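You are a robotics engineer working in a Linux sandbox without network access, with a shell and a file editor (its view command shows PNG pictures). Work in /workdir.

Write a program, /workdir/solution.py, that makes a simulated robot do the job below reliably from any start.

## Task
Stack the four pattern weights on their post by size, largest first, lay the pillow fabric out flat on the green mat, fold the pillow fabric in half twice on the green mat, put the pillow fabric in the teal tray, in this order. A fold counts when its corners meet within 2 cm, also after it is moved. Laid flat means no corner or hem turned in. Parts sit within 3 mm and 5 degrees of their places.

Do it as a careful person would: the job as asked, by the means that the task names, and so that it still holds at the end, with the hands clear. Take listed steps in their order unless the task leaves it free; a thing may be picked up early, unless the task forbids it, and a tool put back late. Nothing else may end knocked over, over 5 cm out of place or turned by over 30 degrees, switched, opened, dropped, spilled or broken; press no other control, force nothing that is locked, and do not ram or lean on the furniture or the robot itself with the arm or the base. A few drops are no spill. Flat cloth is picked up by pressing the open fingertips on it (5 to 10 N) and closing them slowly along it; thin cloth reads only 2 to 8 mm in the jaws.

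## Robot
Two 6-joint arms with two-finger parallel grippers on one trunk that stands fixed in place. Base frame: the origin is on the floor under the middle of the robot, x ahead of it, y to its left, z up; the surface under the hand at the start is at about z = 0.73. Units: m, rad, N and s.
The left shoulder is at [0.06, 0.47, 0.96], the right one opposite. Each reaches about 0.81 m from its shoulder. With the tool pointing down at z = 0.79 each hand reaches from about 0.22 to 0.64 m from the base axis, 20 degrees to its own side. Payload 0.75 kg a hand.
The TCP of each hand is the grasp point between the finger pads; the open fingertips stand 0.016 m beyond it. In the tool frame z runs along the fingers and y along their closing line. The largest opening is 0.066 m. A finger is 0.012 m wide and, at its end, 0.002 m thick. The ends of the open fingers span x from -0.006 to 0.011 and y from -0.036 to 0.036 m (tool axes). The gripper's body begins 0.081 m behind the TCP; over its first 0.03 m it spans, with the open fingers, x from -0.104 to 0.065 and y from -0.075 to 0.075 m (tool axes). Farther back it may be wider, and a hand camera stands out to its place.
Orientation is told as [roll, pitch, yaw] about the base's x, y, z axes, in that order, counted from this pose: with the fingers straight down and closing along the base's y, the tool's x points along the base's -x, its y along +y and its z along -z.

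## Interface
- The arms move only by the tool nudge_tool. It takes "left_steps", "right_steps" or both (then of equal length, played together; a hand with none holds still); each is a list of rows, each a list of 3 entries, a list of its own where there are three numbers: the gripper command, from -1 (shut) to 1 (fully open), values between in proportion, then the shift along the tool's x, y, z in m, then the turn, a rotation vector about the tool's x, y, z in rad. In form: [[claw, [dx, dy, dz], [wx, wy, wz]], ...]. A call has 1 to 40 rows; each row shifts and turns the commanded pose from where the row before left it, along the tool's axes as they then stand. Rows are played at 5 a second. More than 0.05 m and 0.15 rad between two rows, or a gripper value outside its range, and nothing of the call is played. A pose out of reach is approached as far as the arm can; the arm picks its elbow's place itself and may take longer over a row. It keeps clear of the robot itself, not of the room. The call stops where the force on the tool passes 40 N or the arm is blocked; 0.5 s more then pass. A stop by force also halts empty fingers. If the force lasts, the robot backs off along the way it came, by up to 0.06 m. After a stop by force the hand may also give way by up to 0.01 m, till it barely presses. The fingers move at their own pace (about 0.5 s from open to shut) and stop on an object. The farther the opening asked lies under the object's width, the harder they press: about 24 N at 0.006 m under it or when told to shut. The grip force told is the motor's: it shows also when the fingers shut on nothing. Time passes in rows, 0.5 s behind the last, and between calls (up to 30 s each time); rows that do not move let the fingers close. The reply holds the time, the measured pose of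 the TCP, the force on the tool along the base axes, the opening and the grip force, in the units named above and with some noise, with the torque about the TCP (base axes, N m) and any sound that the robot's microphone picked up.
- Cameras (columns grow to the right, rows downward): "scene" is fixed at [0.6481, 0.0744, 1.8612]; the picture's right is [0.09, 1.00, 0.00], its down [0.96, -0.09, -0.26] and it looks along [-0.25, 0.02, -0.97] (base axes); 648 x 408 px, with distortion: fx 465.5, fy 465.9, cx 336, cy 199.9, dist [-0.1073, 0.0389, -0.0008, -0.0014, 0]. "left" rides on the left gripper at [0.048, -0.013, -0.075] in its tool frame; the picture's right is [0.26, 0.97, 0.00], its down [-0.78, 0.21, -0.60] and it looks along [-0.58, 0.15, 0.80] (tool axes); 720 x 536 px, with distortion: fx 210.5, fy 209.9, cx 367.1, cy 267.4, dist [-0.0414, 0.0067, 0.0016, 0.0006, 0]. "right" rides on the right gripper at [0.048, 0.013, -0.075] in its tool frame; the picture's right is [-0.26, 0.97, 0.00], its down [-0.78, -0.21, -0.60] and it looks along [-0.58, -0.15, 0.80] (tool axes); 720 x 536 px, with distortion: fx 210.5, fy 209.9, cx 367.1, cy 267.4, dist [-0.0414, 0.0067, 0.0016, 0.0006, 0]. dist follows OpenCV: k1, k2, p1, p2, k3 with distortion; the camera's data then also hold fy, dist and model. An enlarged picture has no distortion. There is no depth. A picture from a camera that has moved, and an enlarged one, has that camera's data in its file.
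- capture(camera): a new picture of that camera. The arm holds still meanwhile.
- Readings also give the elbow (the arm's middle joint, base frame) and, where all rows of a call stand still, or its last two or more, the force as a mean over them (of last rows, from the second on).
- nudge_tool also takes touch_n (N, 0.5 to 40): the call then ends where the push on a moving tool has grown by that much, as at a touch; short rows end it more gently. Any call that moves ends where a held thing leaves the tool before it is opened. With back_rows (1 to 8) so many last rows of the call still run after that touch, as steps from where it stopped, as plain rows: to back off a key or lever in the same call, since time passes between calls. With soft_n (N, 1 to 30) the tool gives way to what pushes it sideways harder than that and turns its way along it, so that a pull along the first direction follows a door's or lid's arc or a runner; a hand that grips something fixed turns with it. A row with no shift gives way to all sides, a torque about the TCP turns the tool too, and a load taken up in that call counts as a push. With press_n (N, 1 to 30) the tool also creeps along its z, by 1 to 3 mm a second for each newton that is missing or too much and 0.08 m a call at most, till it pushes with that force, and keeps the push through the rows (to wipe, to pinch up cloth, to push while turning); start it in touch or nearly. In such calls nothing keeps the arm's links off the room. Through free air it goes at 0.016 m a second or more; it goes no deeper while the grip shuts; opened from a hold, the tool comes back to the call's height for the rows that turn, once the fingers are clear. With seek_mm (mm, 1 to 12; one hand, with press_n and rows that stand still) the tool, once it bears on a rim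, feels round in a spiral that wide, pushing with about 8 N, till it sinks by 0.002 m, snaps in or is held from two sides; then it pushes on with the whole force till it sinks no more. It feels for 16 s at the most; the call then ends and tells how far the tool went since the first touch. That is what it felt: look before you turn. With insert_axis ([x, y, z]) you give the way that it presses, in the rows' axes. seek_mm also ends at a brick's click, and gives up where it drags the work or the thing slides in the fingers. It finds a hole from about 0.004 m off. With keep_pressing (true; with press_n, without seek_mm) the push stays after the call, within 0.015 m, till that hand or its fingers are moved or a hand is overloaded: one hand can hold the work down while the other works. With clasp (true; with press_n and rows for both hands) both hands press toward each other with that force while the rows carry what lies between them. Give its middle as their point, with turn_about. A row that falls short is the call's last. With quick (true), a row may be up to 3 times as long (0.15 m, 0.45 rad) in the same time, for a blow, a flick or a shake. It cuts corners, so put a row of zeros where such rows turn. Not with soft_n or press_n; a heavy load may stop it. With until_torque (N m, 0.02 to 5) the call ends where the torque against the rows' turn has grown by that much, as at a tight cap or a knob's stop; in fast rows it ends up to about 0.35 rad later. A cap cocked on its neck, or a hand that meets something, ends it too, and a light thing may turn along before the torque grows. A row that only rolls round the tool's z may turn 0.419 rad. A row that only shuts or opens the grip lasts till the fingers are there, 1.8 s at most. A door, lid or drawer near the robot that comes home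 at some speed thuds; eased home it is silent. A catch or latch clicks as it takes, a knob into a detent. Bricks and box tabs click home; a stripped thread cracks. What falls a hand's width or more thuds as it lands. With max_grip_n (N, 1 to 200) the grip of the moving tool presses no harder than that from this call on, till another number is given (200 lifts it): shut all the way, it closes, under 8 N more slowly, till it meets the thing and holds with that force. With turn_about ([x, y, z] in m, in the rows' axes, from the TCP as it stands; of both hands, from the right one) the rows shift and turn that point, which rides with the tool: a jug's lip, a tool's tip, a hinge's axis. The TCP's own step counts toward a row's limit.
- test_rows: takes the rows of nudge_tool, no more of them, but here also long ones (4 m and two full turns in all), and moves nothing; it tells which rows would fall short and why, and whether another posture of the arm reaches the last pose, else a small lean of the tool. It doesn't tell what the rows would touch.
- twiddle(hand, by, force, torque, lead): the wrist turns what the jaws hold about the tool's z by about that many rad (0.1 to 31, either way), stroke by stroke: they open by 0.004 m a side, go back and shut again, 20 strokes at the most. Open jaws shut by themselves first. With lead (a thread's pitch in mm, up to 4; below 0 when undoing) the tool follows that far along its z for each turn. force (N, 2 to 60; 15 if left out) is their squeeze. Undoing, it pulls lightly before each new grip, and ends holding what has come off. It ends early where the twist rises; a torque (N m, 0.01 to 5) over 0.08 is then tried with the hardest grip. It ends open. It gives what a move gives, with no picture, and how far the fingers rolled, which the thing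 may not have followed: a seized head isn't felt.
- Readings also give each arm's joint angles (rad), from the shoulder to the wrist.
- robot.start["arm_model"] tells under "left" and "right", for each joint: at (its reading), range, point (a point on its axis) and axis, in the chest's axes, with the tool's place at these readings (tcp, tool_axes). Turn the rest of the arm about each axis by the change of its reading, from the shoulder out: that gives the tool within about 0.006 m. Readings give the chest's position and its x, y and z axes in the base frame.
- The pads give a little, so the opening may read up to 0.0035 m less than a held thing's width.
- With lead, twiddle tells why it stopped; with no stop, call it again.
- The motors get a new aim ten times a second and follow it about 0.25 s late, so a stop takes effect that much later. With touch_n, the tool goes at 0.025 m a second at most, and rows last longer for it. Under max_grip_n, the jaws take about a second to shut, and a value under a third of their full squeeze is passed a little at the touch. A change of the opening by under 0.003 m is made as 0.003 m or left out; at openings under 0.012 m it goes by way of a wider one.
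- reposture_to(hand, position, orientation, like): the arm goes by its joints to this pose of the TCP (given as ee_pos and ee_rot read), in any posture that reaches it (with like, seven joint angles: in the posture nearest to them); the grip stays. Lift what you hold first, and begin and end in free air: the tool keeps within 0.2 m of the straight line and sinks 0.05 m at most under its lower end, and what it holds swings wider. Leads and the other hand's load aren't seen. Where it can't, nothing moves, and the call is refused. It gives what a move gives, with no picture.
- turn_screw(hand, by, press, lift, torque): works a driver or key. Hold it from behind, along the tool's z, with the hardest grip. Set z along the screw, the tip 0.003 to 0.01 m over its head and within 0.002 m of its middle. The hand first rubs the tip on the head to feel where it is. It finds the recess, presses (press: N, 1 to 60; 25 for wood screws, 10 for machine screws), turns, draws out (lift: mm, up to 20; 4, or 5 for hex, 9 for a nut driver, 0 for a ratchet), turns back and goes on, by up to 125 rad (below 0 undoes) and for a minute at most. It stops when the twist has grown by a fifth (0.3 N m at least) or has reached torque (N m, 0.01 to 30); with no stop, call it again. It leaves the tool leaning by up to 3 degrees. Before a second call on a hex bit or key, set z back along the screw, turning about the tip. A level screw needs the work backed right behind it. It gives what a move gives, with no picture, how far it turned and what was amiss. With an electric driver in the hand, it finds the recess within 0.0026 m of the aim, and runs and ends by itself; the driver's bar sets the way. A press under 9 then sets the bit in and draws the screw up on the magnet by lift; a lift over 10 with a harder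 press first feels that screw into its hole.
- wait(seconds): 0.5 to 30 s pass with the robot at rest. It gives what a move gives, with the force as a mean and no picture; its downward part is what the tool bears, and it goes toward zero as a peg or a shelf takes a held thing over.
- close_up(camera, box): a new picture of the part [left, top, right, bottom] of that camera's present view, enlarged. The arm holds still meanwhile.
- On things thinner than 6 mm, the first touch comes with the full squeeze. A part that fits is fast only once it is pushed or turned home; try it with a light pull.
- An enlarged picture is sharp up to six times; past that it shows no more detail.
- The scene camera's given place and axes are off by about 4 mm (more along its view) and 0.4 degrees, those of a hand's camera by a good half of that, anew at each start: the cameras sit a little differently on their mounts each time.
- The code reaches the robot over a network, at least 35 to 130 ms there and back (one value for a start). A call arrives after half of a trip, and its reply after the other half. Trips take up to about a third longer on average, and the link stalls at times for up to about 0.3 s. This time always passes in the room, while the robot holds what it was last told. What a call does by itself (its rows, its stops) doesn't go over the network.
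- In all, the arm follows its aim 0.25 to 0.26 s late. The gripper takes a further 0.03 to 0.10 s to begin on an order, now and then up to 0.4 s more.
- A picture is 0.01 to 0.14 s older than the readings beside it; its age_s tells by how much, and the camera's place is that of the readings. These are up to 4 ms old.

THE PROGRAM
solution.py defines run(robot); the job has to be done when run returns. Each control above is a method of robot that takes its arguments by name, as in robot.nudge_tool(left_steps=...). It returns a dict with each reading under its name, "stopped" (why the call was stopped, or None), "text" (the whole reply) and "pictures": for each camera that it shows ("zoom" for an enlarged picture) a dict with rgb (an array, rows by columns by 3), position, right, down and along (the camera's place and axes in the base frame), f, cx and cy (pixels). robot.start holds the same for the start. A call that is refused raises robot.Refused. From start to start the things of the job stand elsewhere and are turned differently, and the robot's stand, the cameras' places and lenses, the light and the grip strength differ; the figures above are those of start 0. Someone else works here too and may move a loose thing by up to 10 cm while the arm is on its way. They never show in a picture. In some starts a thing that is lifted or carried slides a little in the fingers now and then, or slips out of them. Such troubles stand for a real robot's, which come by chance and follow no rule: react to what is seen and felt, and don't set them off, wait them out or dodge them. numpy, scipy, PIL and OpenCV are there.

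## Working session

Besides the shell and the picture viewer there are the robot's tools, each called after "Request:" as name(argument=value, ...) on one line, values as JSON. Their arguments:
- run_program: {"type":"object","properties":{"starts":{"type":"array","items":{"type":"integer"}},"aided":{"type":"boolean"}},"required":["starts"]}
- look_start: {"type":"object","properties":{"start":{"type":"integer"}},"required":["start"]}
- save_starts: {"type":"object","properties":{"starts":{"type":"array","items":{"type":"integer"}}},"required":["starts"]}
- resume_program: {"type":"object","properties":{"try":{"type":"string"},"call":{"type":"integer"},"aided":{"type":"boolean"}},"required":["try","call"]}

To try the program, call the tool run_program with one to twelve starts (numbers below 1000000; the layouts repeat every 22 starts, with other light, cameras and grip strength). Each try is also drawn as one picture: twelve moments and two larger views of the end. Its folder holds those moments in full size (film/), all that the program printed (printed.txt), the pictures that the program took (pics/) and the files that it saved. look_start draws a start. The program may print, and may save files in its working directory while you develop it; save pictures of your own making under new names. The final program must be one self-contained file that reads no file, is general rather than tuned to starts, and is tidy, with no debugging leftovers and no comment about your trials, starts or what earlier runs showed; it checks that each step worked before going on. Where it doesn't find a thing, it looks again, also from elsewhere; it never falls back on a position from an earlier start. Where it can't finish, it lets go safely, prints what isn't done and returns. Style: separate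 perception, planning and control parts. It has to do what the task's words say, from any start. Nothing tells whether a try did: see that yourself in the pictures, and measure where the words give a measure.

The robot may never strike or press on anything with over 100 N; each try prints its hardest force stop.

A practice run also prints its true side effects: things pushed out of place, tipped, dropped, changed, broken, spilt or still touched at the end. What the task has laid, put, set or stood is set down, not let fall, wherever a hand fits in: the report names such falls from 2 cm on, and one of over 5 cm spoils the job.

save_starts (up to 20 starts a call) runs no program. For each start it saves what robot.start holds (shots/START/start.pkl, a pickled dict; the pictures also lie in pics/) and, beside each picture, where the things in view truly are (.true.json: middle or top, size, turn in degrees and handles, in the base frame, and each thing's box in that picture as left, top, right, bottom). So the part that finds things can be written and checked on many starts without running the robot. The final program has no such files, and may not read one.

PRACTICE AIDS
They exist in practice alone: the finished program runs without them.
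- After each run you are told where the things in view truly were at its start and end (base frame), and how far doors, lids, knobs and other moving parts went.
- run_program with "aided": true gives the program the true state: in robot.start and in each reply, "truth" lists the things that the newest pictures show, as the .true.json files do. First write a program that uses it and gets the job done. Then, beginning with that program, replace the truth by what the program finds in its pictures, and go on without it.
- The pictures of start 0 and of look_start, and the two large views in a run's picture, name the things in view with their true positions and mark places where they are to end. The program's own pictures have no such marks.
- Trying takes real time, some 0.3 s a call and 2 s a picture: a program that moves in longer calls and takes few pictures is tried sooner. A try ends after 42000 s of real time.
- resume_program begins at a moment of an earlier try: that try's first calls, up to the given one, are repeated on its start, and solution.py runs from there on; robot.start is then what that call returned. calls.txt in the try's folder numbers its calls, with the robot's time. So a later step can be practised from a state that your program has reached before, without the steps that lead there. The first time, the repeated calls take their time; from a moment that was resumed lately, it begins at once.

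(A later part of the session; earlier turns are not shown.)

```bash
cd /workdir && cat src/00_head.py src/50_rig.py src/55_hands.py
```

```text
"""Stack the pattern weights on their post, then spread, fold and put away the pillow fabric.

Parts, in order: geometry, perception (pictures to places), planning (places to
hand poses), control (hand poses to robot calls) and the job that ties them up.

All places are told in the base frame as pinned to the cutting mat: its inch grid
is the target against which the scene camera and both arms are calibrated.
"""
import re
from collections import namedtuple
from itertools import product

import cv2
import numpy as np
from scipy import ndimage
from scipy.interpolate import interp1d
from scipy.optimize import least_squares, minimize
from scipy.spatial.transform import Rotation

STEPS = ("stack the weights on their post", "lay the fabric out flat", "fold it in half twice", "put it in the teal tray")
FABRIC_ROUNDS = 24
PATIENCE = 4800.0  # the time after which no further round is begun
HANDS = ("left", "right")
OTHER = {"left": "right", "right": "left"}
SIDE = {"left": 1.0, "right": -1.0}
TABLE_Z = 0.73
GRID_PITCH = 0.0254
MAT_SIZE = np.array([0.42, 0.52])
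MAT_WARMTH = -0.22  # the logarithm of its red over its blue, in white light
FULL_OPENING = 0.066
FINGERTIP = np.array([0.003, 0.0, 0.0155])  # from the TCP, in tool axes
FABRIC_SIZE = np.array([0.31, 0.435])
STRIP_SIZE = FABRIC_SIZE * [0.5, 1]  # folded once
PACKET_SIZE = FABRIC_SIZE / 2  # folded twice
CORNERS_MEET = 0.0185  # the 2 cm that a fold may be off, less what measuring it may miss
LOWEST_CORNER = np.array([0.008, 0.005])  # the first fold hides it so far inside the next one, along and across
WEIGHT_DIAMETERS = (0.058, 0.050, 0.042, 0.034)
WEIGHT_THICKNESS = 0.014
WEIGHT_HOLE = 0.011
WEIGHT_UNDER_TIPS = 0.0025  # how far a held weight stands out below the fingertips
POST_BASE_DIAMETER = 0.09
POST_BASE_HEIGHT = 0.012
POST_HEIGHT = 0.084
TRAVEL_HEIGHT = 0.125
PINCH_PUSH = 4.5
FABRIC_GRIP = 0.002  # the opening that holds the fabric without creasing it for good
AIR_GRIP = 0.0008  # the opening that holds a single corner
STROKING_JAWS = 0.006
PLEAT_WIDTH = 0.048  # how much of a hem a pinch gathers
HEM_SPAN = 0.35  # between two hands that hold a long hem taut by its gathered ends
TOOL_DOWN = np.diag([-1.0, 1.0, -1.0])
UP = np.array([0.0, 0.0, 1.0])


class StepFailed(Exception):
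    """A step of the job cannot be completed."""


class Mishap(StepFailed):
    """The fabric has not gone as meant, and has to be taken up afresh."""


# ======================================================================== geometry

Pose = namedtuple("Pose", "point axes")


def turn(vector):
    """Rotation matrix of a rotation vector."""
    return cv2.Rodrigues(np.asarray(vector, float))[0]


def turn_vector(matrix):
    return Rotation.from_matrix(matrix).as_rotvec()


def length(vectors):
    return np.linalg.norm(vectors, axis=-1)


def unit(vectors):
    return np.asarray(vectors) / np.maximum(length(vectors), 1e-9)[..., None]


def bearing(vector):
    return float(np.arctan2(vector[1], vector[0]))


def wrapped(angle):
    return (angle + np.pi) % (2 * np.pi) - np.pi


def heading(angle):
    return np.stack([np.cos(angle), np.sin(angle)], -1)


def leftward(vector):
    """A plane vector turned by a quarter turn."""
    return np.array([-vector[1], vector[0]])


def above(places, height=0.0):
    """Points at a height over the table."""
    places = np.asarray(places, float)[..., :2]
    return np.concatenate([places, np.full_like(places[..., :1], TABLE_Z + height)], -1)


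def blend(first, second, share):
    swing = turn_vector(first.axes.T @ second.axes)
    return Pose(first.point + share * (second.point - first.point), first.axes @ turn(share * swing))


class Rectangle(namedtuple("Rectangle", "middle size yaw")):
    """A rectangle on the table; its first axis is the one nearer to the base's x."""

    @classmethod
    def around(cls, places):
        middle, size, degrees = cv2.minAreaRect(np.float32(places[:, :2] * 1000))
        quarters = round(degrees / 90)
        size = size[::-1] if quarters % 2 else size
        return cls(np.array(middle) / 1000, np.array(size) / 1000, np.radians(degrees - 90 * quarters))

    @property
    def axes(self):
        return np.array([heading(self.yaw), leftward(heading(self.yaw))]).T

    @property
    def corners(self):
        return self.place(np.array([[-1, -1], [1, -1], [1, 1], [-1, 1]]) * self.size / 2)

    @property
    def diagonals(self):
        """The directions in which the corners point."""
        return heading(self.yaw + np.pi / 4 * np.array([-3, -1, 1, 3]))

    def grown(self, margin):
        return self._replace(size=self.size + 2 * margin)

    def place(self, local):
        return self.middle + np.asarray(local) @ self.axes.T

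    def local(self, places):
        return (np.asarray(places)[..., :2] - self.middle) @ self.axes

    def depth(self, places):
        """How far places lie inside the outline; negative outside."""
        return (self.size / 2 - np.abs(self.local(places))).min(-1)


WORK_AREA = Rectangle(np.array([0.5, 0.0]), np.array([0.66, 1.3]), 0.0)


# ========================================================================= control

class Rig:
    """The robot, moved by true fingertip poses and seen through calibrated cameras."""

    ROWS_A_SECOND = 5
    ROWS_A_CALL = 40
    # Friction leaves each joint about this far behind its command (rad), and weight this far beyond.
    LAG = np.array([0.003, 0.010, 0.008, 0.002, 0.003, 0.004])
    DROOP = np.array([0.0, 0.010, 0.008, 0.0, 0.0, 0.0])

    def __init__(self, robot):
        self.robot = robot
        self.reading = start = robot.start
        chest = Pose(np.array(start["chest position"]), np.array(start["chest axes"]).T)
        self.arms = {hand: ArmModel(start["arm_model"][hand], chest) for hand in HANDS}
        self.gains = {name: colour_gains(View(start["pictures"][name])) for name in ("scene", *HANDS)}
        self.cameras = {name: View(start["pictures"][name], gains) for name, gains in self.gains.items()}
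        self.scene = self.cameras["scene"]
        self.command = {hand: self.read_pose(hand) for hand in HANDS}
        self.aim = {hand: self.angles(hand) for hand in HANDS}
        self.lead = {hand: np.zeros(6) for hand in HANDS}
        self.jaws = {hand: FULL_OPENING for hand in HANDS}
        self.adrift = set(HANDS)
        for hand, arm in self.arms.items():
            tool, camera = self.read_pose(hand), self.cameras[hand].pose
            arm.mount = Pose((camera.point - tool.point) @ tool.axes - FINGERTIP, tool.axes.T @ camera.axes)

    # ---- readings

    def read_pose(self, hand):
        axes = Rotation.from_euler("xyz", self.reading[hand + "_ee_rot"]).as_matrix() @ TOOL_DOWN
        return Pose(np.array(self.reading[hand + "_ee_pos"]), axes)

    def angles(self, hand):
        """The joint angles, refined by the pose reading, which has more digits."""
        arm = self.arms[hand]
        told = np.array(self.reading[hand + "_joint angles"])[arm.JOINTS]
        refined, miss = arm.solve(self.read_pose(hand), told, arm.read_pose, ease=0.0, bent=False)
        return refined if miss < 3e-4 else told

    def tip(self, hand):
        return self.arms[hand].tip_pose(self.angles(hand))

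    def goal(self, hand):
        """The fingertip pose last asked for."""
        return self.arms[hand].tip_pose(self.aim[hand])

    def miss(self, hand):
        return np.clip(self.goal(hand).point - self.tip(hand).point, -0.006, 0.006)

    def opening(self, hand):
        return self.reading[hand + "_opening"]

    def holds(self, hand):
        return self.jaws[hand] < self.opening(hand) - 0.0012

    def push(self, hand):
        """How hard the hand bears down."""
        return self.reading[hand + "_wrist_force"][2]

    # ---- cameras

    def view(self, camera, around):
        """A camera's whole picture, or an enlarged one of the part around some points."""
        if around is None:
            picture = self.robot.capture(camera=camera)["pictures"][camera]
        else:
            picture = self.robot.close_up(camera=camera, box=self.cameras[camera].box_around(around))["pictures"]["zoom"]
        view = View(picture, self.gains[camera])
        view.pose = self.cameras[camera].pose
        return view

    def hand_view(self, hand, around=None):
        self.cameras[hand].pose = self.arms[hand].camera_pose(self.angles(hand))
        return self.view(hand, around)

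    def scene_view(self, around=None):
        return self.view("scene", around)

    # ---- motion

    def move(self, paths, speed=0.2, jaws=None, rest=0, **options):
        """Lead the fingertips of one or both hands through poses, in step; False if stopped on the way."""
        arms = [self.arms[hand] for hand in paths]
        rows = [np.array([self.aim[hand] for hand in paths])]
        for goals in zip(*([path] if isinstance(path, Pose) else path for path in paths.values())):
            rows.extend(plan_leg(arms, rows[-1], goals, speed / self.ROWS_A_SECOND))
        return self.follow(dict(zip(paths, np.swapaxes(rows[1:] + rows[-1:] * rest, 0, 1))), jaws, **options)

    def steer(self, hand, pose, speed=0.06):
        """Move to a pose, aiming past it by as much as the hand has missed its last goal."""
        return self.move({hand: Pose(pose.point + self.miss(hand), pose.axes)}, speed)

    def set_jaws(self, jaws, rows=1, rest=0, **options):
        """Open or shut the jaws, evenly over some rows, with the arms still."""
        return self.play({hand: [self.command[hand]] * (rows + rest) for hand in jaws}, jaws, rows, **options)

    def follow(self, tracks, jaws=None, **options):
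        """Play joint tracks, commanding each joint ahead of its aim by what friction holds it back."""
        for hand in sorted(self.adrift.intersection(tracks)):
            if self.goal(hand).point[2] > TABLE_Z + 0.025:
                self.anchor(hand, self.aim[hand])
        commands = {hand: [] for hand in tracks}
        for hand, track in tracks.items():
            for angles in track:
                self.lead[hand] = np.clip(self.lead[hand] + 3 * (angles - self.aim[hand]), -self.LAG, self.LAG)
                self.aim[hand] = angles
                commands[hand].append(self.arms[hand].read_pose(angles + self.lead[hand] - self.DROOP))
        return self.play(commands, jaws or {}, **options)

    def swing(self, hand, pose):
        """Go to a pose in free air by the joints: rows cannot lead the wrist through its straight posture."""
        if not self.anchor(hand, self.arms[hand].solve(pose, self.aim[hand] * [1, 1, 1, 0, 1, 0], bent=False)[0]):
            raise Mishap("an arm cannot take its posture")

    def anchor(self, hand, angles):
        """Set an arm's command outright. Rows are relative to it, and it is unknown at first and after a stop."""
        pose = self.arms[hand].read_pose(angles - self.DROOP)
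        orientation = Rotation.from_matrix(pose.axes @ TOOL_DOWN).as_euler("xyz")
        try:
            self.reading = self.robot.reposture_to(hand=hand, position=pose.point.tolist(),
                                                   orientation=orientation.tolist(),
                                                   like=np.insert(angles, 2, 0.0).tolist())
        except self.robot.Refused:
            log('NOTE REFUSED', traceback.format_exc()[-200:].strip().splitlines()[-1])  #dev
            return False
        self.command[hand], self.aim[hand] = pose, angles
        self.adrift.discard(hand)
        return True

    def play(self, commands, jaws, jaw_rows=None, **options):
        """Go through commanded TCP poses; False if stopped by force or by the end of the reach.

        Soft things that settle in the jaws also end a call, so the rest is then played on."""
        total = len(next(iter(commands.values())))
        widths = {hand: np.interp(np.arange(total) + 1, [0, jaw_rows or total],
                                  [self.jaws[hand], jaws.get(hand, self.jaws[hand])]) for hand in commands}
        self.jaws.update(jaws)
        done = 0
        while done < total:
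            rows, origins = self.rows_for(commands, widths, done)
            self.reading = self.robot.nudge_tool(**rows, **options)
            if not self.reading["stopped"] and "out of reach" not in self.reading["text"]:
                done = origins[-1] + 1
                continue
            log('STOP', self.reading["stopped"])  #dev
            self.adrift.update(HANDS)
            settled = re.search(r"row (\d+).*left the tool", self.reading["text"])
            for hand in commands if settled else HANDS:
                self.command[hand] = self.arms[hand].read_pose(self.angles(hand) - self.DROOP)
            if not settled:
                for hand in HANDS:
                    self.aim[hand], self.lead[hand] = self.angles(hand), np.zeros(6)
                return False
            done = origins[min(int(settled[1]), len(origins)) - 1]
        return True

    def rows_for(self, commands, widths, first):
        """The rows of one call, from a given pose on, and the pose that each row leads toward."""
        rows, origins = {hand + "_steps": [] for hand in commands}, []
        for index in range(first, len(next(iter(commands.values())))):
            legs = {hand: (self.command[hand], poses[index]) for hand, poses in commands.items()}
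            parts = 1 + int(max(max(length(end.point - begin.point) / 0.0495,
                                    length(turn_vector(begin.axes.T @ end.axes)) / 0.149)
                                for begin, end in legs.values()))
            if len(origins) + parts > self.ROWS_A_CALL:
                break
            origins += [index] * parts
            for (hand, leg), part in product(legs.items(), range(1, parts + 1)):
                last, pose = self.command[hand], blend(*leg, part / parts)
                rows[hand + "_steps"].append([float(np.clip(2 * widths[hand][index] / FULL_OPENING - 1, -1, 1)),
                                              ((pose.point - last.point) @ last.axes).round(7).tolist(),
                                              turn_vector(last.axes.T @ pose.axes).round(7).tolist()])
                self.command[hand] = pose
        return rows, origins


def travel(rig, poses, opening=None, rest=0):
    """Go over everything on the table to above the given poses."""
    paths = {}
    for hand, pose in poses.items():
        paths[hand] = [end if end.point[2] > TABLE_Z + TRAVEL_HEIGHT else Pose(above(end.point, TRAVEL_HEIGHT), end.axes)
                       for end in (rig.goal(hand), pose)]
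    return rig.move(paths, speed=0.23, jaws=None if opening is None else dict.fromkeys(poses, opening), rest=rest)


def lead(rig, paths, **options):
    """Move hands that have the fabric; a stop on the way is a mishap."""
    if not rig.move(paths, **options):
        raise Mishap("a hand was stopped on its way")


def carry(rig, table, facings, stations, speed=0.2, rest=0):
    """Lead the hands that hold the fabric through stations."""
    lead(rig, plan_carry(rig.arms, table, facings, stations), speed=speed, rest=rest)


def press_down(rig, poses, push=PINCH_PUSH):
    """Set the fingertips of one or both hands down with a push; False if they are stopped on the way."""
    if max(rig.goal(hand).point[2] - pose.point[2] for hand, pose in poses.items()) > 0.025:
        rig.move({hand: raised(pose, 0.012) for hand, pose in poses.items()})
    touches = {hand: shifted(pose, rig.miss(hand)[:2]) for hand, pose in poses.items()}
    for again in range(4):
        aims = {hand: [touch, rig.arms[hand].pressing(touch, rig.aim[hand], push)][bool(again):] for hand, touch in touches.items()}
        if not rig.move(aims, speed=0.06):
            return False
        where(rig, *aims)  #dev
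        errors = {hand: rig.tip(hand).point[2] - touch.point[2] for hand, touch in touches.items()}
        touches = {hand: raised(touches[hand], error) for hand, error in errors.items() if abs(error) > 0.0015}
        if not touches:
            break
    return True


def sweep(rig, ends, opening):
    """Draw fingertips that bear on the fabric along the table to their ends."""
    for _ in range(2):
        rig.move({hand: shifted(rig.goal(hand), end - rig.tip(hand).point[:2]) for hand, end in ends.items()},
                 speed=0.04, jaws=dict.fromkeys(ends, opening))
        where(rig)  #dev
    [rig.hand_view(h) for h in ends if KEEP.get('peek')]  #dev


def close_along(rig, hands, shift, opening):
    """Open or shut the jaws slowly, while the hands go along the table by some shift; False if they are stopped."""
    return rig.move({hand: [shifted(rig.goal(hand), share * shift) for share in np.linspace(0, 1, 9)[1:]] for hand in hands},
                    jaws=dict.fromkeys(hands, opening))


def lift_off(rig, hands):
    rig.move({hand: Pose(rig.tip(hand).point + 0.07 * UP, rig.goal(hand).axes) for hand in hands}, speed=0.15)


def gather(rig, hand, pose):
    """Take hold of the uppermost fold of a heap: a bunch of folds would tangle in the jaws."""
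    for height in np.arange(0.031, 0.0, -0.008):
        rig.set_jaws({hand: HEAP_BITE.opening})
        rig.move({hand: raised(pose, height)}, speed=0.12)
        where(rig, hand); rig.hand_view(hand)  #dev
        rig.set_jaws({hand: AIR_GRIP}, rows=4)
        log('PINCHED', hand, rig.opening(hand))  #dev
        if rig.opening(hand) > 0.005:
            let_go(rig, [hand], 0.02)
            raise Mishap("the jaws have caught more than a fold")
        if rig.opening(hand) > 0.0015:
            break
    rig.move({hand: raised(pose, height + 0.03)}, speed=0.1)
    rig.hand_view(hand)  #dev


def pinch(rig, hand, pose):
    """Gather a pleat of the uppermost layer between the fingertips; tells where they were set down."""
    press_down(rig, {hand: pose})
    grip = rig.tip(hand)
    rig.set_jaws({hand: FABRIC_GRIP})
    rig.move({hand: raised(pose, 0.035)}, speed=0.1)
    log('PINCHED', hand, rig.opening(hand)); rig.hand_view(hand)  #dev
    return grip


def let_go(rig, hands, opening):
    """Open the jaws and draw the fingers straight up."""
    rig.set_jaws(dict.fromkeys(hands, opening))
    lift_off(rig, hands)


def unpinch(rig, table, grips, corners):
    """Set the held corners of a hem down in their places.

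    The hands come down toward each other, so that the loose ends trail out behind them and are not
    turned under. The opening fingers then draw the pleats out flat."""
    across = unit(corners["left"].place - corners["right"].place)
    ends = {hand: plan_release(rig.arms[hand], table, grips[hand], corners[hand]) for hand in HANDS}
    rig.move({hand: raised(shifted(end, -0.008 * SIDE[hand] * across), 0.02) for hand, end in ends.items()}, speed=0.12)
    pleats = {hand: end for hand, end in ends.items() if grips[hand] is not HANGING_GRIP}
    press_down(rig, {hand: shifted(end, -0.034 * SIDE[hand] * across) for hand, end in pleats.items()})
    for hand, end in pleats.items():
        sweep(rig, {hand: end.point[:2] + 0.003 * SIDE[hand] * across}, PLEAT_WIDTH)
    lift_off(rig, pleats)
    for hand in set(ends) - set(pleats):
        rig.move({hand: raised(ends[hand], 0.004)}, speed=0.1)
        let_go(rig, [hand], FULL_OPENING)


def unscoop(rig, hands, outward, opening):
    """Let go of a crease by drawing the outer fingers away, so that it falls outward."""
    poses = {hand: rig.goal(hand) for hand in hands}
    rig.move({hand: Pose(point + np.copysign(opening / 2, axes[:2, 1] @ outward) * axes[:, 1], axes)
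              for hand, (point, axes) in poses.items()}, 0.04, dict.fromkeys(hands, opening))
    lift_off(rig, hands)


def swivel(rig, paths, opening):
    """Turn folded fabric on the mat under the fingertips."""
    starts = {hand: path[0] for hand, path in paths.items()}
    if not (travel(rig, starts, opening) and press_down(rig, starts, 7.5)):
        raise Mishap("a hand was stopped on its way")
    rig.move({hand: [Pose(pose.point + rig.goal(hand).point - path[0].point, pose.axes) for pose in path[1:]]
              for hand, path in paths.items()}, speed=0.06)
    where(rig)  #dev
    lift_off(rig, paths)
    rig.move({hand: shifted(rig.goal(hand), -0.08 * rig.arms[hand].outward(path[-1].point)) for hand, path in paths.items()})


def rub(rig, hand, shift, starts, push=1.5):
    """Hold the fabric down with one hand, and let the other one's fingertips slide lightly over it."""
    if travel(rig, starts, STROKING_JAWS):
        press_down(rig, {OTHER[hand]: starts[OTHER[hand]]}, 11.0)
        press_down(rig, {hand: starts[hand]}, push)
        rig.move({hand: shifted(rig.goal(hand), shift)}, speed=0.04)
        lift_off(rig, HANDS)


def stroke(rig, table, strokes, push=PINCH_PUSH):
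    """Shift the fabric under the fingertips of one or both hands; a stroke tells a place and a shift."""
    plans = {hand: plan_stroke(rig.arms[hand], table, *path) for hand, path in strokes.items()}
    poses = {hand: pose for hand, (pose, _) in plans.items()}
    if max(cost for _, cost in plans.values()) < 10 and travel(rig, poses, STROKING_JAWS):
        press_down(rig, poses, push)
        sweep(rig, {hand: rig.tip(hand).point[:2] + shift for hand, (_, shift) in strokes.items()}, STROKING_JAWS)
        lift_off(rig, strokes)
```

```bash
cd /workdir && cat src/80_fold.py
```

```text
def centre_on_crease(rig, grips):
    """Look from just above the grips, and tell them as shifted onto the fabric's middle line."""
    rig.move({hand: raised(grip, 0.02) for hand, grip in grips.items()}, rest=1)
    centred = {}
    for hand, grip in grips.items():
        across = unit(grip.axes[:2, 1])
        centred[hand] = shifted(grip, across * (mirror_line(rig.hand_view(hand), grip.point, across) or 0.0))
    return centred


def try_pleats(rig, grips, pleat, follow, loose=None):
    """Gather pleats, while the hands follow the closing fingers by some shift.

    Jaws that have not got all layers cleanly let them out again; tells these hands. One may be named that holds
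    loose corners: its pleat may be bunched, as they would not be caught so well a second time."""
    if not press_down(rig, grips, pleat.push):
        raise Mishap("a hand was stopped on its way")
    closed = close_along(rig, grips, follow, pleat.grip)
    rig.move({hand: raised(shifted(grip, follow), 0.012) for hand, grip in grips.items()}, speed=0.05, rest=2)
    for h in grips: log('PINCHED', h, rig.opening(h)); rig.hand_view(h)  #dev
    thinnest, thickest = pleat.thickness
    failed = [hand for hand in grips if not (closed and thinnest < rig.opening(hand) and (rig.opening(hand) < thickest or hand == loose))]
    if failed:
        press_down(rig, {hand: shifted(grips[hand], follow) for hand in failed})
        close_along(rig, failed, -follow, pleat.width)
        rig.move({hand: raised(grips[hand], 0.03) for hand in failed}, speed=0.1)
    return failed


def take_pleats(rig, grips, pleat, steps, follow=np.zeros(2), loose=None):
    """Get a clean pleat in both hands, going aside by some steps if need be; tells the grips."""
    grips, failed = dict(grips), HANDS
    for step in (np.zeros(2), *steps):
        grips.update({hand: shifted(grips[hand], step) for hand in failed})
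        failed = try_pleats(rig, {hand: grips[hand] for hand in failed}, pleat, follow, loose)
        if not failed:
            return {hand: shifted(grip, follow) for hand, grip in grips.items()}
    raise Mishap("the jaws get no clean hold of all layers")


def check_fold(seen, size):
    cg('FOLD'); log('NOTE size', ss(1000 * (np.sort(seen.box.size) - size)), round(seen.area / size.prod(), 3))  #dev
    if np.abs(np.sort(seen.box.size) - size).max() > 0.04:
        raise Mishap("the fabric's corners do not meet")
    return seen


def fold_lengthwise(rig, table, seen):
    """Lift the flat fabric by its middle line, so that its halves hang together, and trail it down as a strip."""
    grips, ahead = plan_crease_grips(rig.arms, table, seen), seen.box.axes[:, 0]
    if not travel(rig, grips, CREASE_PLEAT.width):
        raise Mishap("a hand was stopped on its way")
    grips = take_pleats(rig, centre_on_crease(rig, grips), CREASE_PLEAT, np.outer((0.004, -0.008, 0.006, -0.004), leftward(ahead)))
    for paths in plan_trail(grips, ahead):
        lead(rig, paths, speed=0.12, rest=2)
    unscoop(rig, HANDS, -ahead, 0.03)
    return check_fold(look_afresh(rig, table), STRIP_SIZE)


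def turn_strip(rig, table, seen, figure):
    """Turn the strip so that the end at which its lower layer stands out is the near one: that layer
    will go round the outside of the next fold. Tells the silhouette, and on which side it then is open."""
    side = lower_layers_end(seen, figure)
    if side is None:
        raise Mishap("the fabric's corners do not meet")
    swivel(rig, plan_strip_turn(rig.arms, table, seen.box, side), STROKING_JAWS)
    two(side)  #dev
    return check_fold(look_afresh(rig, table), STRIP_SIZE), side


def press_end(rig, hand, corner):
    """Tip the packet's uppermost end forward: the grip has left a kink in it."""
    *approach, end = plan_end_press(rig.arms[hand], corner)
    travel(rig, {hand: approach[0]}, STROKING_JAWS)
    rig.move({hand: approach}, speed=0.08)
    press_down(rig, {hand: end}, 10.0)
    lift_off(rig, [hand])


def fold_crosswise(rig, table, seen, side):
    """Take the strip's near end, draw the strip within reach by it, and lay it on the far end."""
    grips, ahead = plan_end_grips(seen, side)
    if not travel(rig, grips, END_PLEAT.width):
        raise Mishap("a hand was stopped on its way")
    relate()  #dev
    grips = take_pleats(rig, grips, END_PLEAT, np.outer((-0.005, -0.004, 0.006), ahead), END_PLEAT.width / 2 * ahead, side)
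    middle = (grips["left"].point + grips["right"].point)[:2] / 2
    back = max(0.225, table.mat.corners[:, 0].min() - 0.075) - middle[0]
    lead(rig, plan_end_carry(rig.arms, table, grips, middle, ahead, [(0.0, 0.03, 0.3), (back, 0.19, 0.3)]), speed=0.1, rest=2)
    corner, middle = plan_end_place(look_at_fabric(rig, table), {hand: rig.goal(hand).point for hand in HANDS}, side,
                                    rig.opening(OTHER[side]))

    def lay(stations, **options):
        lead(rig, plan_end_carry(rig.arms, table, grips, middle, -corner.axes[0], stations), **options)
        shot(rig, side)  #dev

    log('NOTE end', ss(1000 * middle))  #dev
    lay([(-0.215, 0.17, 0.3), (-0.13, 0.14, 0.3), (-0.062, 0.06, 0.3), (-0.054, 0.024, 0.3)], speed=0.08, rest=1)
    # The rear fingers draw back to let the end spring open; it falls forward as the front ones leave.
    lay([(-0.077, 0.032, 0.3)], speed=0.014, jaws=dict.fromkeys(HANDS, 0.05), rest=1)
    lay([(-0.059, 0.04, 0.3), (-0.029, 0.08, 0.3)], speed=0.05)
    park(rig, [OTHER[side]])
    press_end(rig, side, corner)
    seen = check_fold(look_afresh(rig, table), PACKET_SIZE)
    insets = (outermost_corners(seen.rim, corner) - corner.place) @ corner.axes.T
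    log('NOTE beyond', ss(1000 * insets), ss(1000 * (TC() - corner.place) @ corner.axes.T) if Spy.truth else '')  #dev
    if length(np.minimum(insets - LOWEST_CORNER, 0)).max() > CORNERS_MEET + 0.001:
        raise Mishap("the strip's end has fallen beyond the other one")
    return seen


def turn_packet(rig, table, seen):
    swivel(rig, {"left": plan_packet_turn(rig.arms["left"], table, seen.box)}, FULL_OPENING)


def corner_gap(rig, table, hand, corner, figure):
    """Measure a packet's loose corner. Tells the uppermost layer's, how far that lies behind the one that is farthest
    along and how high it is, and the widest gap between the corners."""
    views, floor = [], table.floor_at(corner.place + 0.05 * corner.axes.sum(0))
    for pose in plan_corner_looks(corner):
        travel(rig, {hand: pose}, FULL_OPENING, rest=1)
        views.append(rig.hand_view(hand, above(corner.place + list(product((-0.025, 0.15), (-0.025, 0.07))) @ corner.axes)))
    uppermost, outermost = uppermost_corner(views, corner, figure), corners_in(views[0], corner, floor)
    if uppermost is None or outermost is None:
        raise Mishap("the packet's corners do not lie open on each other")
    corners, (*behind, height) = np.vstack([uppermost, outermost]), uppermost - outermost[0]
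    note_gap(corner, corners)  #dev
    return corner._replace(place=uppermost[:2]), behind @ corner.axes[0], height, length(corners[:, None] - corners).max()


def uncurl(rig, table, hand, corner):
    """Bend the kink behind a corner the other way: raise a ridge there between the fingertips, and draw it flat again."""
    pose = over_corner(corner, (0.024, 0.008), table.floor_at(corner.place + 0.05 * corner.axes.sum(0)) + 0.004)
    if travel(rig, {hand: pose}, 0.04) and press_down(rig, {hand: pose}, 6.0):
        for opening in (0.019, 0.043):
            rig.set_jaws({hand: opening}, rows=4)
    lift_off(rig, [hand])


def even_corners(rig, table, side, figure):
    """Draw the packet's uppermost corner forward and lay it down, till it meets the others; tells the silhouette."""
    tugs = uncurls = 0
    while True:
        seen = check_fold(look_afresh(rig, table), PACKET_SIZE)
        corner = loose_corner(seen, side)
        uppermost, behind, height, gap = corner_gap(rig, table, "right", corner, figure)
        if tugs < 3 and behind > 0.004 + 0.003 * tugs:
            tugs += 1
            rub(rig, "right", -(behind + 0.012) * corner.axes[0], plan_tug(seen, corner), 3.0)
        elif uncurls < (2 if height > 0.009 else 1):
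            uncurls += 1
            uncurl(rig, table, "right", uppermost)
        elif gap > CORNERS_MEET:
            raise Mishap("the fabric's corners do not meet")
        else:
            return seen


def take_packet(rig, table, seen, side, figure):
    """Scoop up the packet's closed end. The finger that bears on it holds still, or it would drag the upper half along."""
    for width in PACKET_PLEAT.width + np.array([0.0, 0.007, -0.005, 0.012]):
        grips = {"left": plan_scoop(rig.arms["left"], table, seen, width)}
        park(rig, ["right"])
        travel(rig, grips, width)
        if not try_pleats(rig, grips, PACKET_PLEAT._replace(width=width), -width / 2 * seen.box.axes[:, 1]):
            return
        seen = even_corners(rig, table, side, figure)
    raise Mishap("the jaws get no clean hold of all layers")


def put_in_tray(rig, table, side):
    """Draw the held packet over the tray's wall, so that its layers stay lying on each other."""
    survey(rig, table)
    tray = table.vessels["teal tray"].outline
    lead(rig, {"left": plan_tray_entry(tray, side)}, speed=0.08, rest=1)
    unscoop(rig, ["left"], tray.axes[:, 1], 0.036)


def settle_in_tray(rig, table, side, figure):
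    """See that the packet lies within the tray with its corners together; a corner that stands up is laid down."""
    for spare in (2, 1, 0):
        seen = check_fold(look_afresh(rig, table), PACKET_SIZE)
        log('NOTE in', round(1000 * table.vessels["teal tray"].outline.depth(seen.rim).min()))  #dev
        if table.vessels["teal tray"].outline.depth(seen.rim).min() < -0.01:
            raise Mishap("the packet hangs over the tray's wall")
        uppermost, behind, _, gap = corner_gap(rig, table, "left", loose_corner(seen, side), figure)
        if gap < CORNERS_MEET - 0.002 * spare:
            return
        if not spare or behind > 0.025:
            raise Mishap("the fabric's corners have parted in the tray")
        uncurl(rig, table, "left", uppermost)


def put_fabric_away(rig, table, to_do):
    """Spread the fabric, fold it and put it in the tray; after a mishap it is taken up afresh."""
    tried = []
    for spare in reversed(range(FABRIC_ROUNDS)):
        try:
            to_do[:] = STEPS[1:]
            set_down(rig, table)
            flat = spread_out(rig, table, tried)
            log('NOTE FLAT', round(Spy.t), true_slant()); draw(rig); KEEP['figure'] = flat.corner_figure()  #dev
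            to_do.pop(0)
            figure = flat.corner_figure()
            strip, side = turn_strip(rig, table, fold_lengthwise(rig, table, flat), figure)
            turn_packet(rig, table, fold_crosswise(rig, table, strip, side))
            packet = even_corners(rig, table, side, figure)
            to_do.pop(0)
            take_packet(rig, table, packet, side, figure)
            put_in_tray(rig, table, side)
            settle_in_tray(rig, table, side, figure)
            if Spy.t < KEEP.get('again', 0): continue  #dev
            to_do.pop(0)
            return
        except Mishap:
            log('NOTE MISHAP', traceback.format_exc().split('Mishap: ')[-1].strip())  #dev
            if not spare or rig.reading["t"] > PATIENCE:
                raise


def run(robot):
    rig, table, to_do = Rig(robot), None, list(STEPS)
    try:
        table = Table(calibrate(rig))
        stack_weights(rig, table)
        put_fabric_away(rig, table, to_do)
    except (StepFailed, robot.Refused) as trouble:
        print(f"Stopped, as {trouble}. Not done: {'; '.join(to_do)}.")
    try:
        set_down(rig, table)
        park(rig)
    except (StepFailed, robot.Refused) as trouble:
        print(f"The hands are not clear, as {trouble}.")
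```

```bash
cd /workdir && cat src/75_fabric.py
```

```text
def look_at_fabric(rig, table):
    """The fabric's silhouette, from an enlarged picture of wherever it lies."""
    for _ in range(3):
        extent = fabric_extent(rig.scene_view())
        if extent is not None:
            top = TopView(rig.scene_view(above(extent.grown(0.05).corners)), extent.middle,
                          length(extent.size) / 2 + 0.05, 0.001, table.floor_at(extent.middle) + 0.003)
            for patch in fabric_patches(top):
                fab(); log('   seen', round(top.area(patch), 4), Silhouette(top, patch).box)  #dev
                return Silhouette(top, patch)
    raise Mishap("the fabric is not to be seen")


def look_afresh(rig, table):
    """Take the hands out of the way and see how everything stands; tells the fabric's silhouette."""
    park(rig)
    survey(rig, table)
    return look_at_fabric(rig, table)


def take_tip(rig, table, hand, tip, bite, later):
    """Pinch a tip of the fabric after a close look at it; its middle line is to run in another direction later.

    Tells the grip."""
    arm, swing = rig.arms[hand], wrapped(bearing(later) - bearing(tip.inward))
    pose, cost = plan_bite(arm, table, tip, bite, swing)
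    if cost > 10:
        raise Mishap("a tip of the fabric is out of reach")
    if not travel(rig, {hand: pose}, bite.opening):
        raise Mishap("a hand was stopped on its way")
    if table.vessel_at(tip.place) == "basket":
        return gather(rig, hand, pose)
    tip = tip_near(rig.hand_view(hand), tip)
    closer, cost = plan_bite(arm, table, tip, bite, swing)
    log('closer', (1000 * (closer.point - pose.point)).round(), round(cost, 2))  #dev
    return grip_on(tip, pinch(rig, hand, closer if cost < 10 else pose))


def span_of(rig):
    return float(length(rig.goal("left").point - rig.goal("right").point))


def hang_from(rig, hand, place):
    """Lift the fabric clear of everything by one hand, and bring it over a place."""
    arm, start = rig.arms[hand], rig.goal(hand)
    rig.move({hand: [reaching(arm, np.maximum(start.point, above(start.point, 0.15)), facing_of(start)),
                     reaching(arm, above(arm.within(start.point, 0.58), 0.56)),
                     reaching(arm, above(arm.within(place, 0.7), 0.55))]}, speed=0.24, rest=2)


def set_down(rig, table):
    """Lay whatever fabric the hands hold on the mat, and let go of it."""
    hands = [hand for hand in HANDS if rig.jaws[hand] <= FABRIC_GRIP]
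    if len(hands) == 2:
        stations = [held_across(table.mat, -0.05, np.clip(span_of(rig), 0.22, 0.34), height) for height in (0.2, 0.02)]
        rig.move(plan_carry(rig.arms, table, {hand: facing_of(rig.goal(hand)) for hand in HANDS}, stations))
    elif hands:
        hand, = hands
        park(rig, [OTHER[hand]])
        hang_from(rig, hand, np.array([0.42, -0.15 * SIDE[hand]]))
        stations = [above(rig.goal(hand).point, 0.42)]
        stations += [above(table.mat.place((-0.05, SIDE[hand] * way)), height) for way, height in ((0.1, 0.1), (0.12, 0.02))]
        rig.move({hand: [reaching(rig.arms[hand], point) for point in stations]})
    if hands:
        let_go(rig, hands, 0.05)


def hold_out(rig, table, spot, grips, way, stations):
    """Carry the held edge of the fabric through stations, as it is to be laid down going ahead (1) or back (-1)."""
    ahead, across = spot.axes.T
    facings = {hand: heading(bearing(-way * ahead - SIDE[hand] * across) + grips[hand].skew) for hand in HANDS}
    carry(rig, table, facings, [held_across(spot, *station) for station in stations], 0.15, rest=2)
    fab()  #dev


def sight_hanging_tip(rig, hand, twist):
    """Turn the hanging fabric, bring its lowest tip to the height of a level hand, and find it; None if it is gone."""
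    arm, holder = rig.arms[hand], rig.arms[OTHER[hand]]
    top = rig.goal(OTHER[hand]).point
    region = Rectangle(top[:2], np.full(2, 0.22), bearing(arm.outward(top)))
    rig.move({hand: side_pose(arm, above(top, 0.28), 0.2)}, jaws={hand: FULL_OPENING})
    tip = hanging_tip([rig.hand_view(hand)], region._replace(size=region.size * [0, 1]), (0.01, 0.42))
    if tip is None:
        return None
    rise = min(TABLE_Z + 0.15 - tip.point[2], TABLE_Z + 0.63 - top[2])
    height = tip.point[2] + rise - TABLE_Z
    facing = heading(bearing(holder.outward(top)) + twist)
    rig.move({OTHER[hand]: reaching(holder, top + rise * UP, facing)}, rest=2)
    views = []
    for aside in (-0.13, 0.22, 0.03):
        rig.move({hand: side_pose(arm, above(top, height + 0.05), 0.15, SIDE[hand] * aside)}, rest=1)
        views.append(rig.hand_view(hand, np.concatenate([above(region.grown(-0.03).corners, height + way)
                                                         for way in (-0.05, 0.04)])))
    return hanging_tip(views, region, (max(height - 0.06, 0.08), height + 0.05))


def take_hanging_corner(rig, hand):
    """Take the lowest corner of the fabric that hangs from the other hand, once it is turned edgeways
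    to the jaws. Tells the way from grip to grip."""
    arm, holder, twist = rig.arms[hand], OTHER[hand], 0.0
    clear = side_pose(arm, above(rig.goal(holder).point, 0.28), 0.2)
    rig.swing(hand, clear)
    for tolerance in (0.55, 0.65, 0.9, 1.6, 1.6, 1.6):
        tip = sight_hanging_tip(rig, hand, twist)
        log('NOTE tip', tip_error(rig, hand, tip and tip.point))  #dev
        if tip is None:
            twist = wrapped(2 * (twist + 0.7)) / 2
            continue
        askew = wrapped(2 * (tip.plane - bearing(arm.outward(tip.point)))) / 2
        log('NOTE', round(np.degrees(askew)))  #dev
        twist = wrapped(2 * (twist - askew)) / 2 if abs(twist - askew) > 2.2 else twist - askew
        if abs(askew) > tolerance:
            continue
        grip = tip.point + HANGING_GRIP.offset[0] * UP
        rig.move({hand: [side_pose(arm, grip, back) for back in (0.09, 0.03)]})
        rig.hand_view(hand)  #dev
        rig.steer(hand, side_pose(arm, grip, -0.016))
        rig.set_jaws({hand: AIR_GRIP}, rows=3)
        log('PINCHED', hand, rig.opening(hand))  #dev
        if rig.opening(hand) > AIR_GRIP + 0.0003:
            chord, grip = span_of(rig), grip + 0.05 * UP
            aslant = grip + (chord - 0.04) * unit([0, SIDE[holder], 1])
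            rig.move({hand: side_pose(arm, grip), holder: reaching(rig.arms[holder], aslant, facing_of(rig.goal(holder)))})
            rig.swing(hand, side_pose(arm, grip + 0.02 * UP, lean=0.4))
            return chord
        rig.set_jaws({hand: FULL_OPENING})
        rig.move({hand: side_pose(arm, grip, 0.12)})
    rig.swing(hand, side_pose(arm, clear.point, lean=0.3))
    raise Mishap("no corner of the fabric hangs free")


def trail_next_corner(rig, table, spot, keepers, chord):
    """Trail the fabric away from the robot, and let go with a hand that can then take a better corner.

    Tells that hand and the corner, or None for a hidden one."""
    hand, span = OTHER[keepers[0]], np.clip(chord - 0.012, 0.24, 0.44)
    grips = {keepers[0]: HANGING_GRIP, hand: Grip(None, bearing(facing_of(rig.goal(hand))) + SIDE[hand] * np.pi / 2)}
    lane = Rectangle(np.array([0.3, spot.middle[1] / 2]), None, 0.0)
    hold_out(rig, table, lane, grips, 0, [(0.12, span - 0.01, 0.4), (0.0, span, 0.4)])
    hold_out(rig, table, lane, grips, 0, [(0.0, span, 0.37), (0.31, span, 0.09)])
    keeper, corner = next_corner(rig.arms, table, look_at_fabric(rig, table), {hand: rig.goal(hand).point for hand in HANDS}, keepers)
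    log('NOTE', round(1000 * chord), held_corners(rig), keeper[0], corner and which_corner(corner))  #dev
    hand = OTHER[keeper]
    carry(rig, table, {hand: facing_of(rig.goal(hand))}, [{hand: above(rig.goal(hand).point, 0.04)}])
    let_go(rig, [hand], 0.04)
    park(rig, [hand])
    return hand, corner


def shed(rig, table, spot, hand):
    """Stand the held hem on end under the hand that has just taken it, so that a flap that lay over it slides off."""
    carry(rig, table, {side: facing_of(rig.goal(side)) for side in HANDS},
          [{side: above(rig.goal(side).point, 0.14) for side in HANDS},
           {side: above(spot.place((-0.02, SIDE[side] * 0.06)), 0.55 if side == hand else 0.23) for side in HANDS}], rest=3)
    fab()  #dev


def unfurl(rig, table, spot, hand):
    """Open out the fabric that a hand holds by any point. The other hand takes the corner that hangs lowest,
    and one of them then takes the next corner. Till that gives them a long hem, they go on by turns."""
    grips = {}
    for _ in range(4):
        if Spy.t > KEEP.get('limit', 1e9): raise StepFailed('time')  #dev
        hang_from(rig, hand, np.array([0.44, 0.03 * SIDE[hand]]))
        chord, grips[OTHER[hand]] = take_hanging_corner(rig, OTHER[hand]), HANGING_GRIP
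        on_diagonal = hand in grips and chord > FABRIC_SIZE[1]
        keepers = [OTHER[hand], hand] if on_diagonal else [OTHER[hand]]
        hand, corner = trail_next_corner(rig, table, spot, keepers, chord)
        if corner is None:
            hand = OTHER[hand]
            continue
        grips[hand] = take_tip(rig, table, hand, corner, hem_bite(hand, -1), np.array([1.0, -SIDE[hand]]))
        shed(rig, table, spot, hand)
        seen = lay_out(rig, table, spot, grips, -1, HEM_SPAN + 0.015)
        if seen.is_spread():
            return
        if seen.depth(rig.goal(hand).point) < -0.09:
            hand = OTHER[hand]
        let_go(rig, [OTHER[hand]], 0.04)
        park(rig, [OTHER[hand]])
    raise Mishap("the fabric shows no long hem")


def trail_out(rig, table, spot, grips, way, stations):
    """Hang the fabric up by the long hem in the hands and lower it through stations."""
    carry(rig, table, {hand: facing_of(rig.goal(hand)) for hand in HANDS},
          [{hand: np.maximum(rig.goal(hand).point, above(rig.goal(hand).point, 0.14)) for hand in HANDS}])
    hold_out(rig, table, spot, grips, way, [(0.0, stations[0][1] - 0.005, 0.38), stations[0]])
    hold_out(rig, table, spot, grips, way, stations[1:])


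def lay_out(rig, table, spot, grips, way, span=HEM_SPAN):
    """Lay the fabric on its spot by the long hem in the hands, going ahead (1) or back (-1), and let go
    if it has spread. Tells its silhouette before that."""
    trail_out(rig, table, spot, grips, way, [(way * (0.14 - short), span, height) for short, height in landing(0.3, 0.024)])
    seen = look_at_fabric(rig, table)
    log('NOTE dis', round(1000 * seen.disorder(-way)), *map(which_corner, seen.hem(-way).values()))  #dev
    if seen.is_spread():
        unpinch(rig, table, grips, hem_corners(*spot.corners[list(Silhouette.HEMS[way])], way))
    return seen


def take_hem(rig, table, spot, seen, way):
    """Take the far (1) or the near (-1) hem by both its ends; tells the grips."""
    ahead, across = spot.axes.T
    grips = {}
    for hand, corner in seen.hem(way).items():
        grips[hand] = take_tip(rig, table, hand, corner, hem_bite(hand, way), -way * ahead - SIDE[hand] * across)
        if len(grips) == 1:
            rig.move({hand: shifted(rig.goal(hand), -0.03 * SIDE[hand] * across)})
    log('grips', grips)  #dev
    return grips


def smooth(rig, table, seen):
    """Stretch slack lines and rub turned-in corners open, each once at most; tells the fabric's silhouette."""
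    done = []
    while seen.is_spread():
        gaps(); log('NOTE', ''.join('xo'[int(o)] for o in seen.open_corners()), round(1000 * seen.deepest_dent()), round(1000 * table.mat.depth(seen.rim).min()))  #dev
        opened = seen.open_corners()
        slack = [line for line in (*seen.HEMS.values(), *seen.DIAGONALS)
                 if line not in done and seen.shortfall(line) > 0.012 and opened[list(line)].all()]
        tucked = [index for index in range(4) if index not in done and not opened[index]]
        if seen.worst_shortfall() > 0.04 or opened.sum() < 2:
            break
        if tucked:
            done.append(tucked[0])
            plan = plan_rub(rig.arms, table, seen, tucked[0])
            log('NOTE rub', tucked[0], plan is not None)  #dev
            if plan:
                rub(rig, *plan)
        elif slack and opened.all():
            done.append(max(slack, key=seen.shortfall))
            log('NOTE stretch', *done[-1])  #dev
            stroke(rig, table, plan_stretch(seen, done[-1]))
        else:
            break
        seen = look_afresh(rig, table)
    return seen


def spread_out(rig, table, tried):
    """Get the fabric to lie flat on the mat, from whatever state it is in; tells its silhouette."""
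    ways = []
    for _ in range(8):
        seen, spot = smooth(rig, table, look_afresh(rig, table)), plan_spot(table)
        if table.mat.depth(seen.rim).min() > -0.003 and seen.is_flat() and plan_crease_grips(rig.arms, table, seen):
            return seen
        if Spy.t > KEEP.get('limit', 1e9): raise StepFailed('time')  #dev
        way = plan_relay(rig.arms, table, seen, ways)
        if way:
            log('NOTE relay', way)  #dev
            ways.append(way)
            if not lay_out(rig, table, spot, take_hem(rig, table, spot, seen, way), way).is_spread():
                raise Mishap("a corner has slipped out")
        else:
            hand, tip = plan_heap_grip(rig.arms, table, seen, tried)
            ways.clear()
            tried.append(tip.place)
            take_tip(rig, table, hand, tip, HEAP_BITE, tip.inward)
            unfurl(rig, table, spot, hand)
    raise Mishap("the fabric does not lie flat")
```

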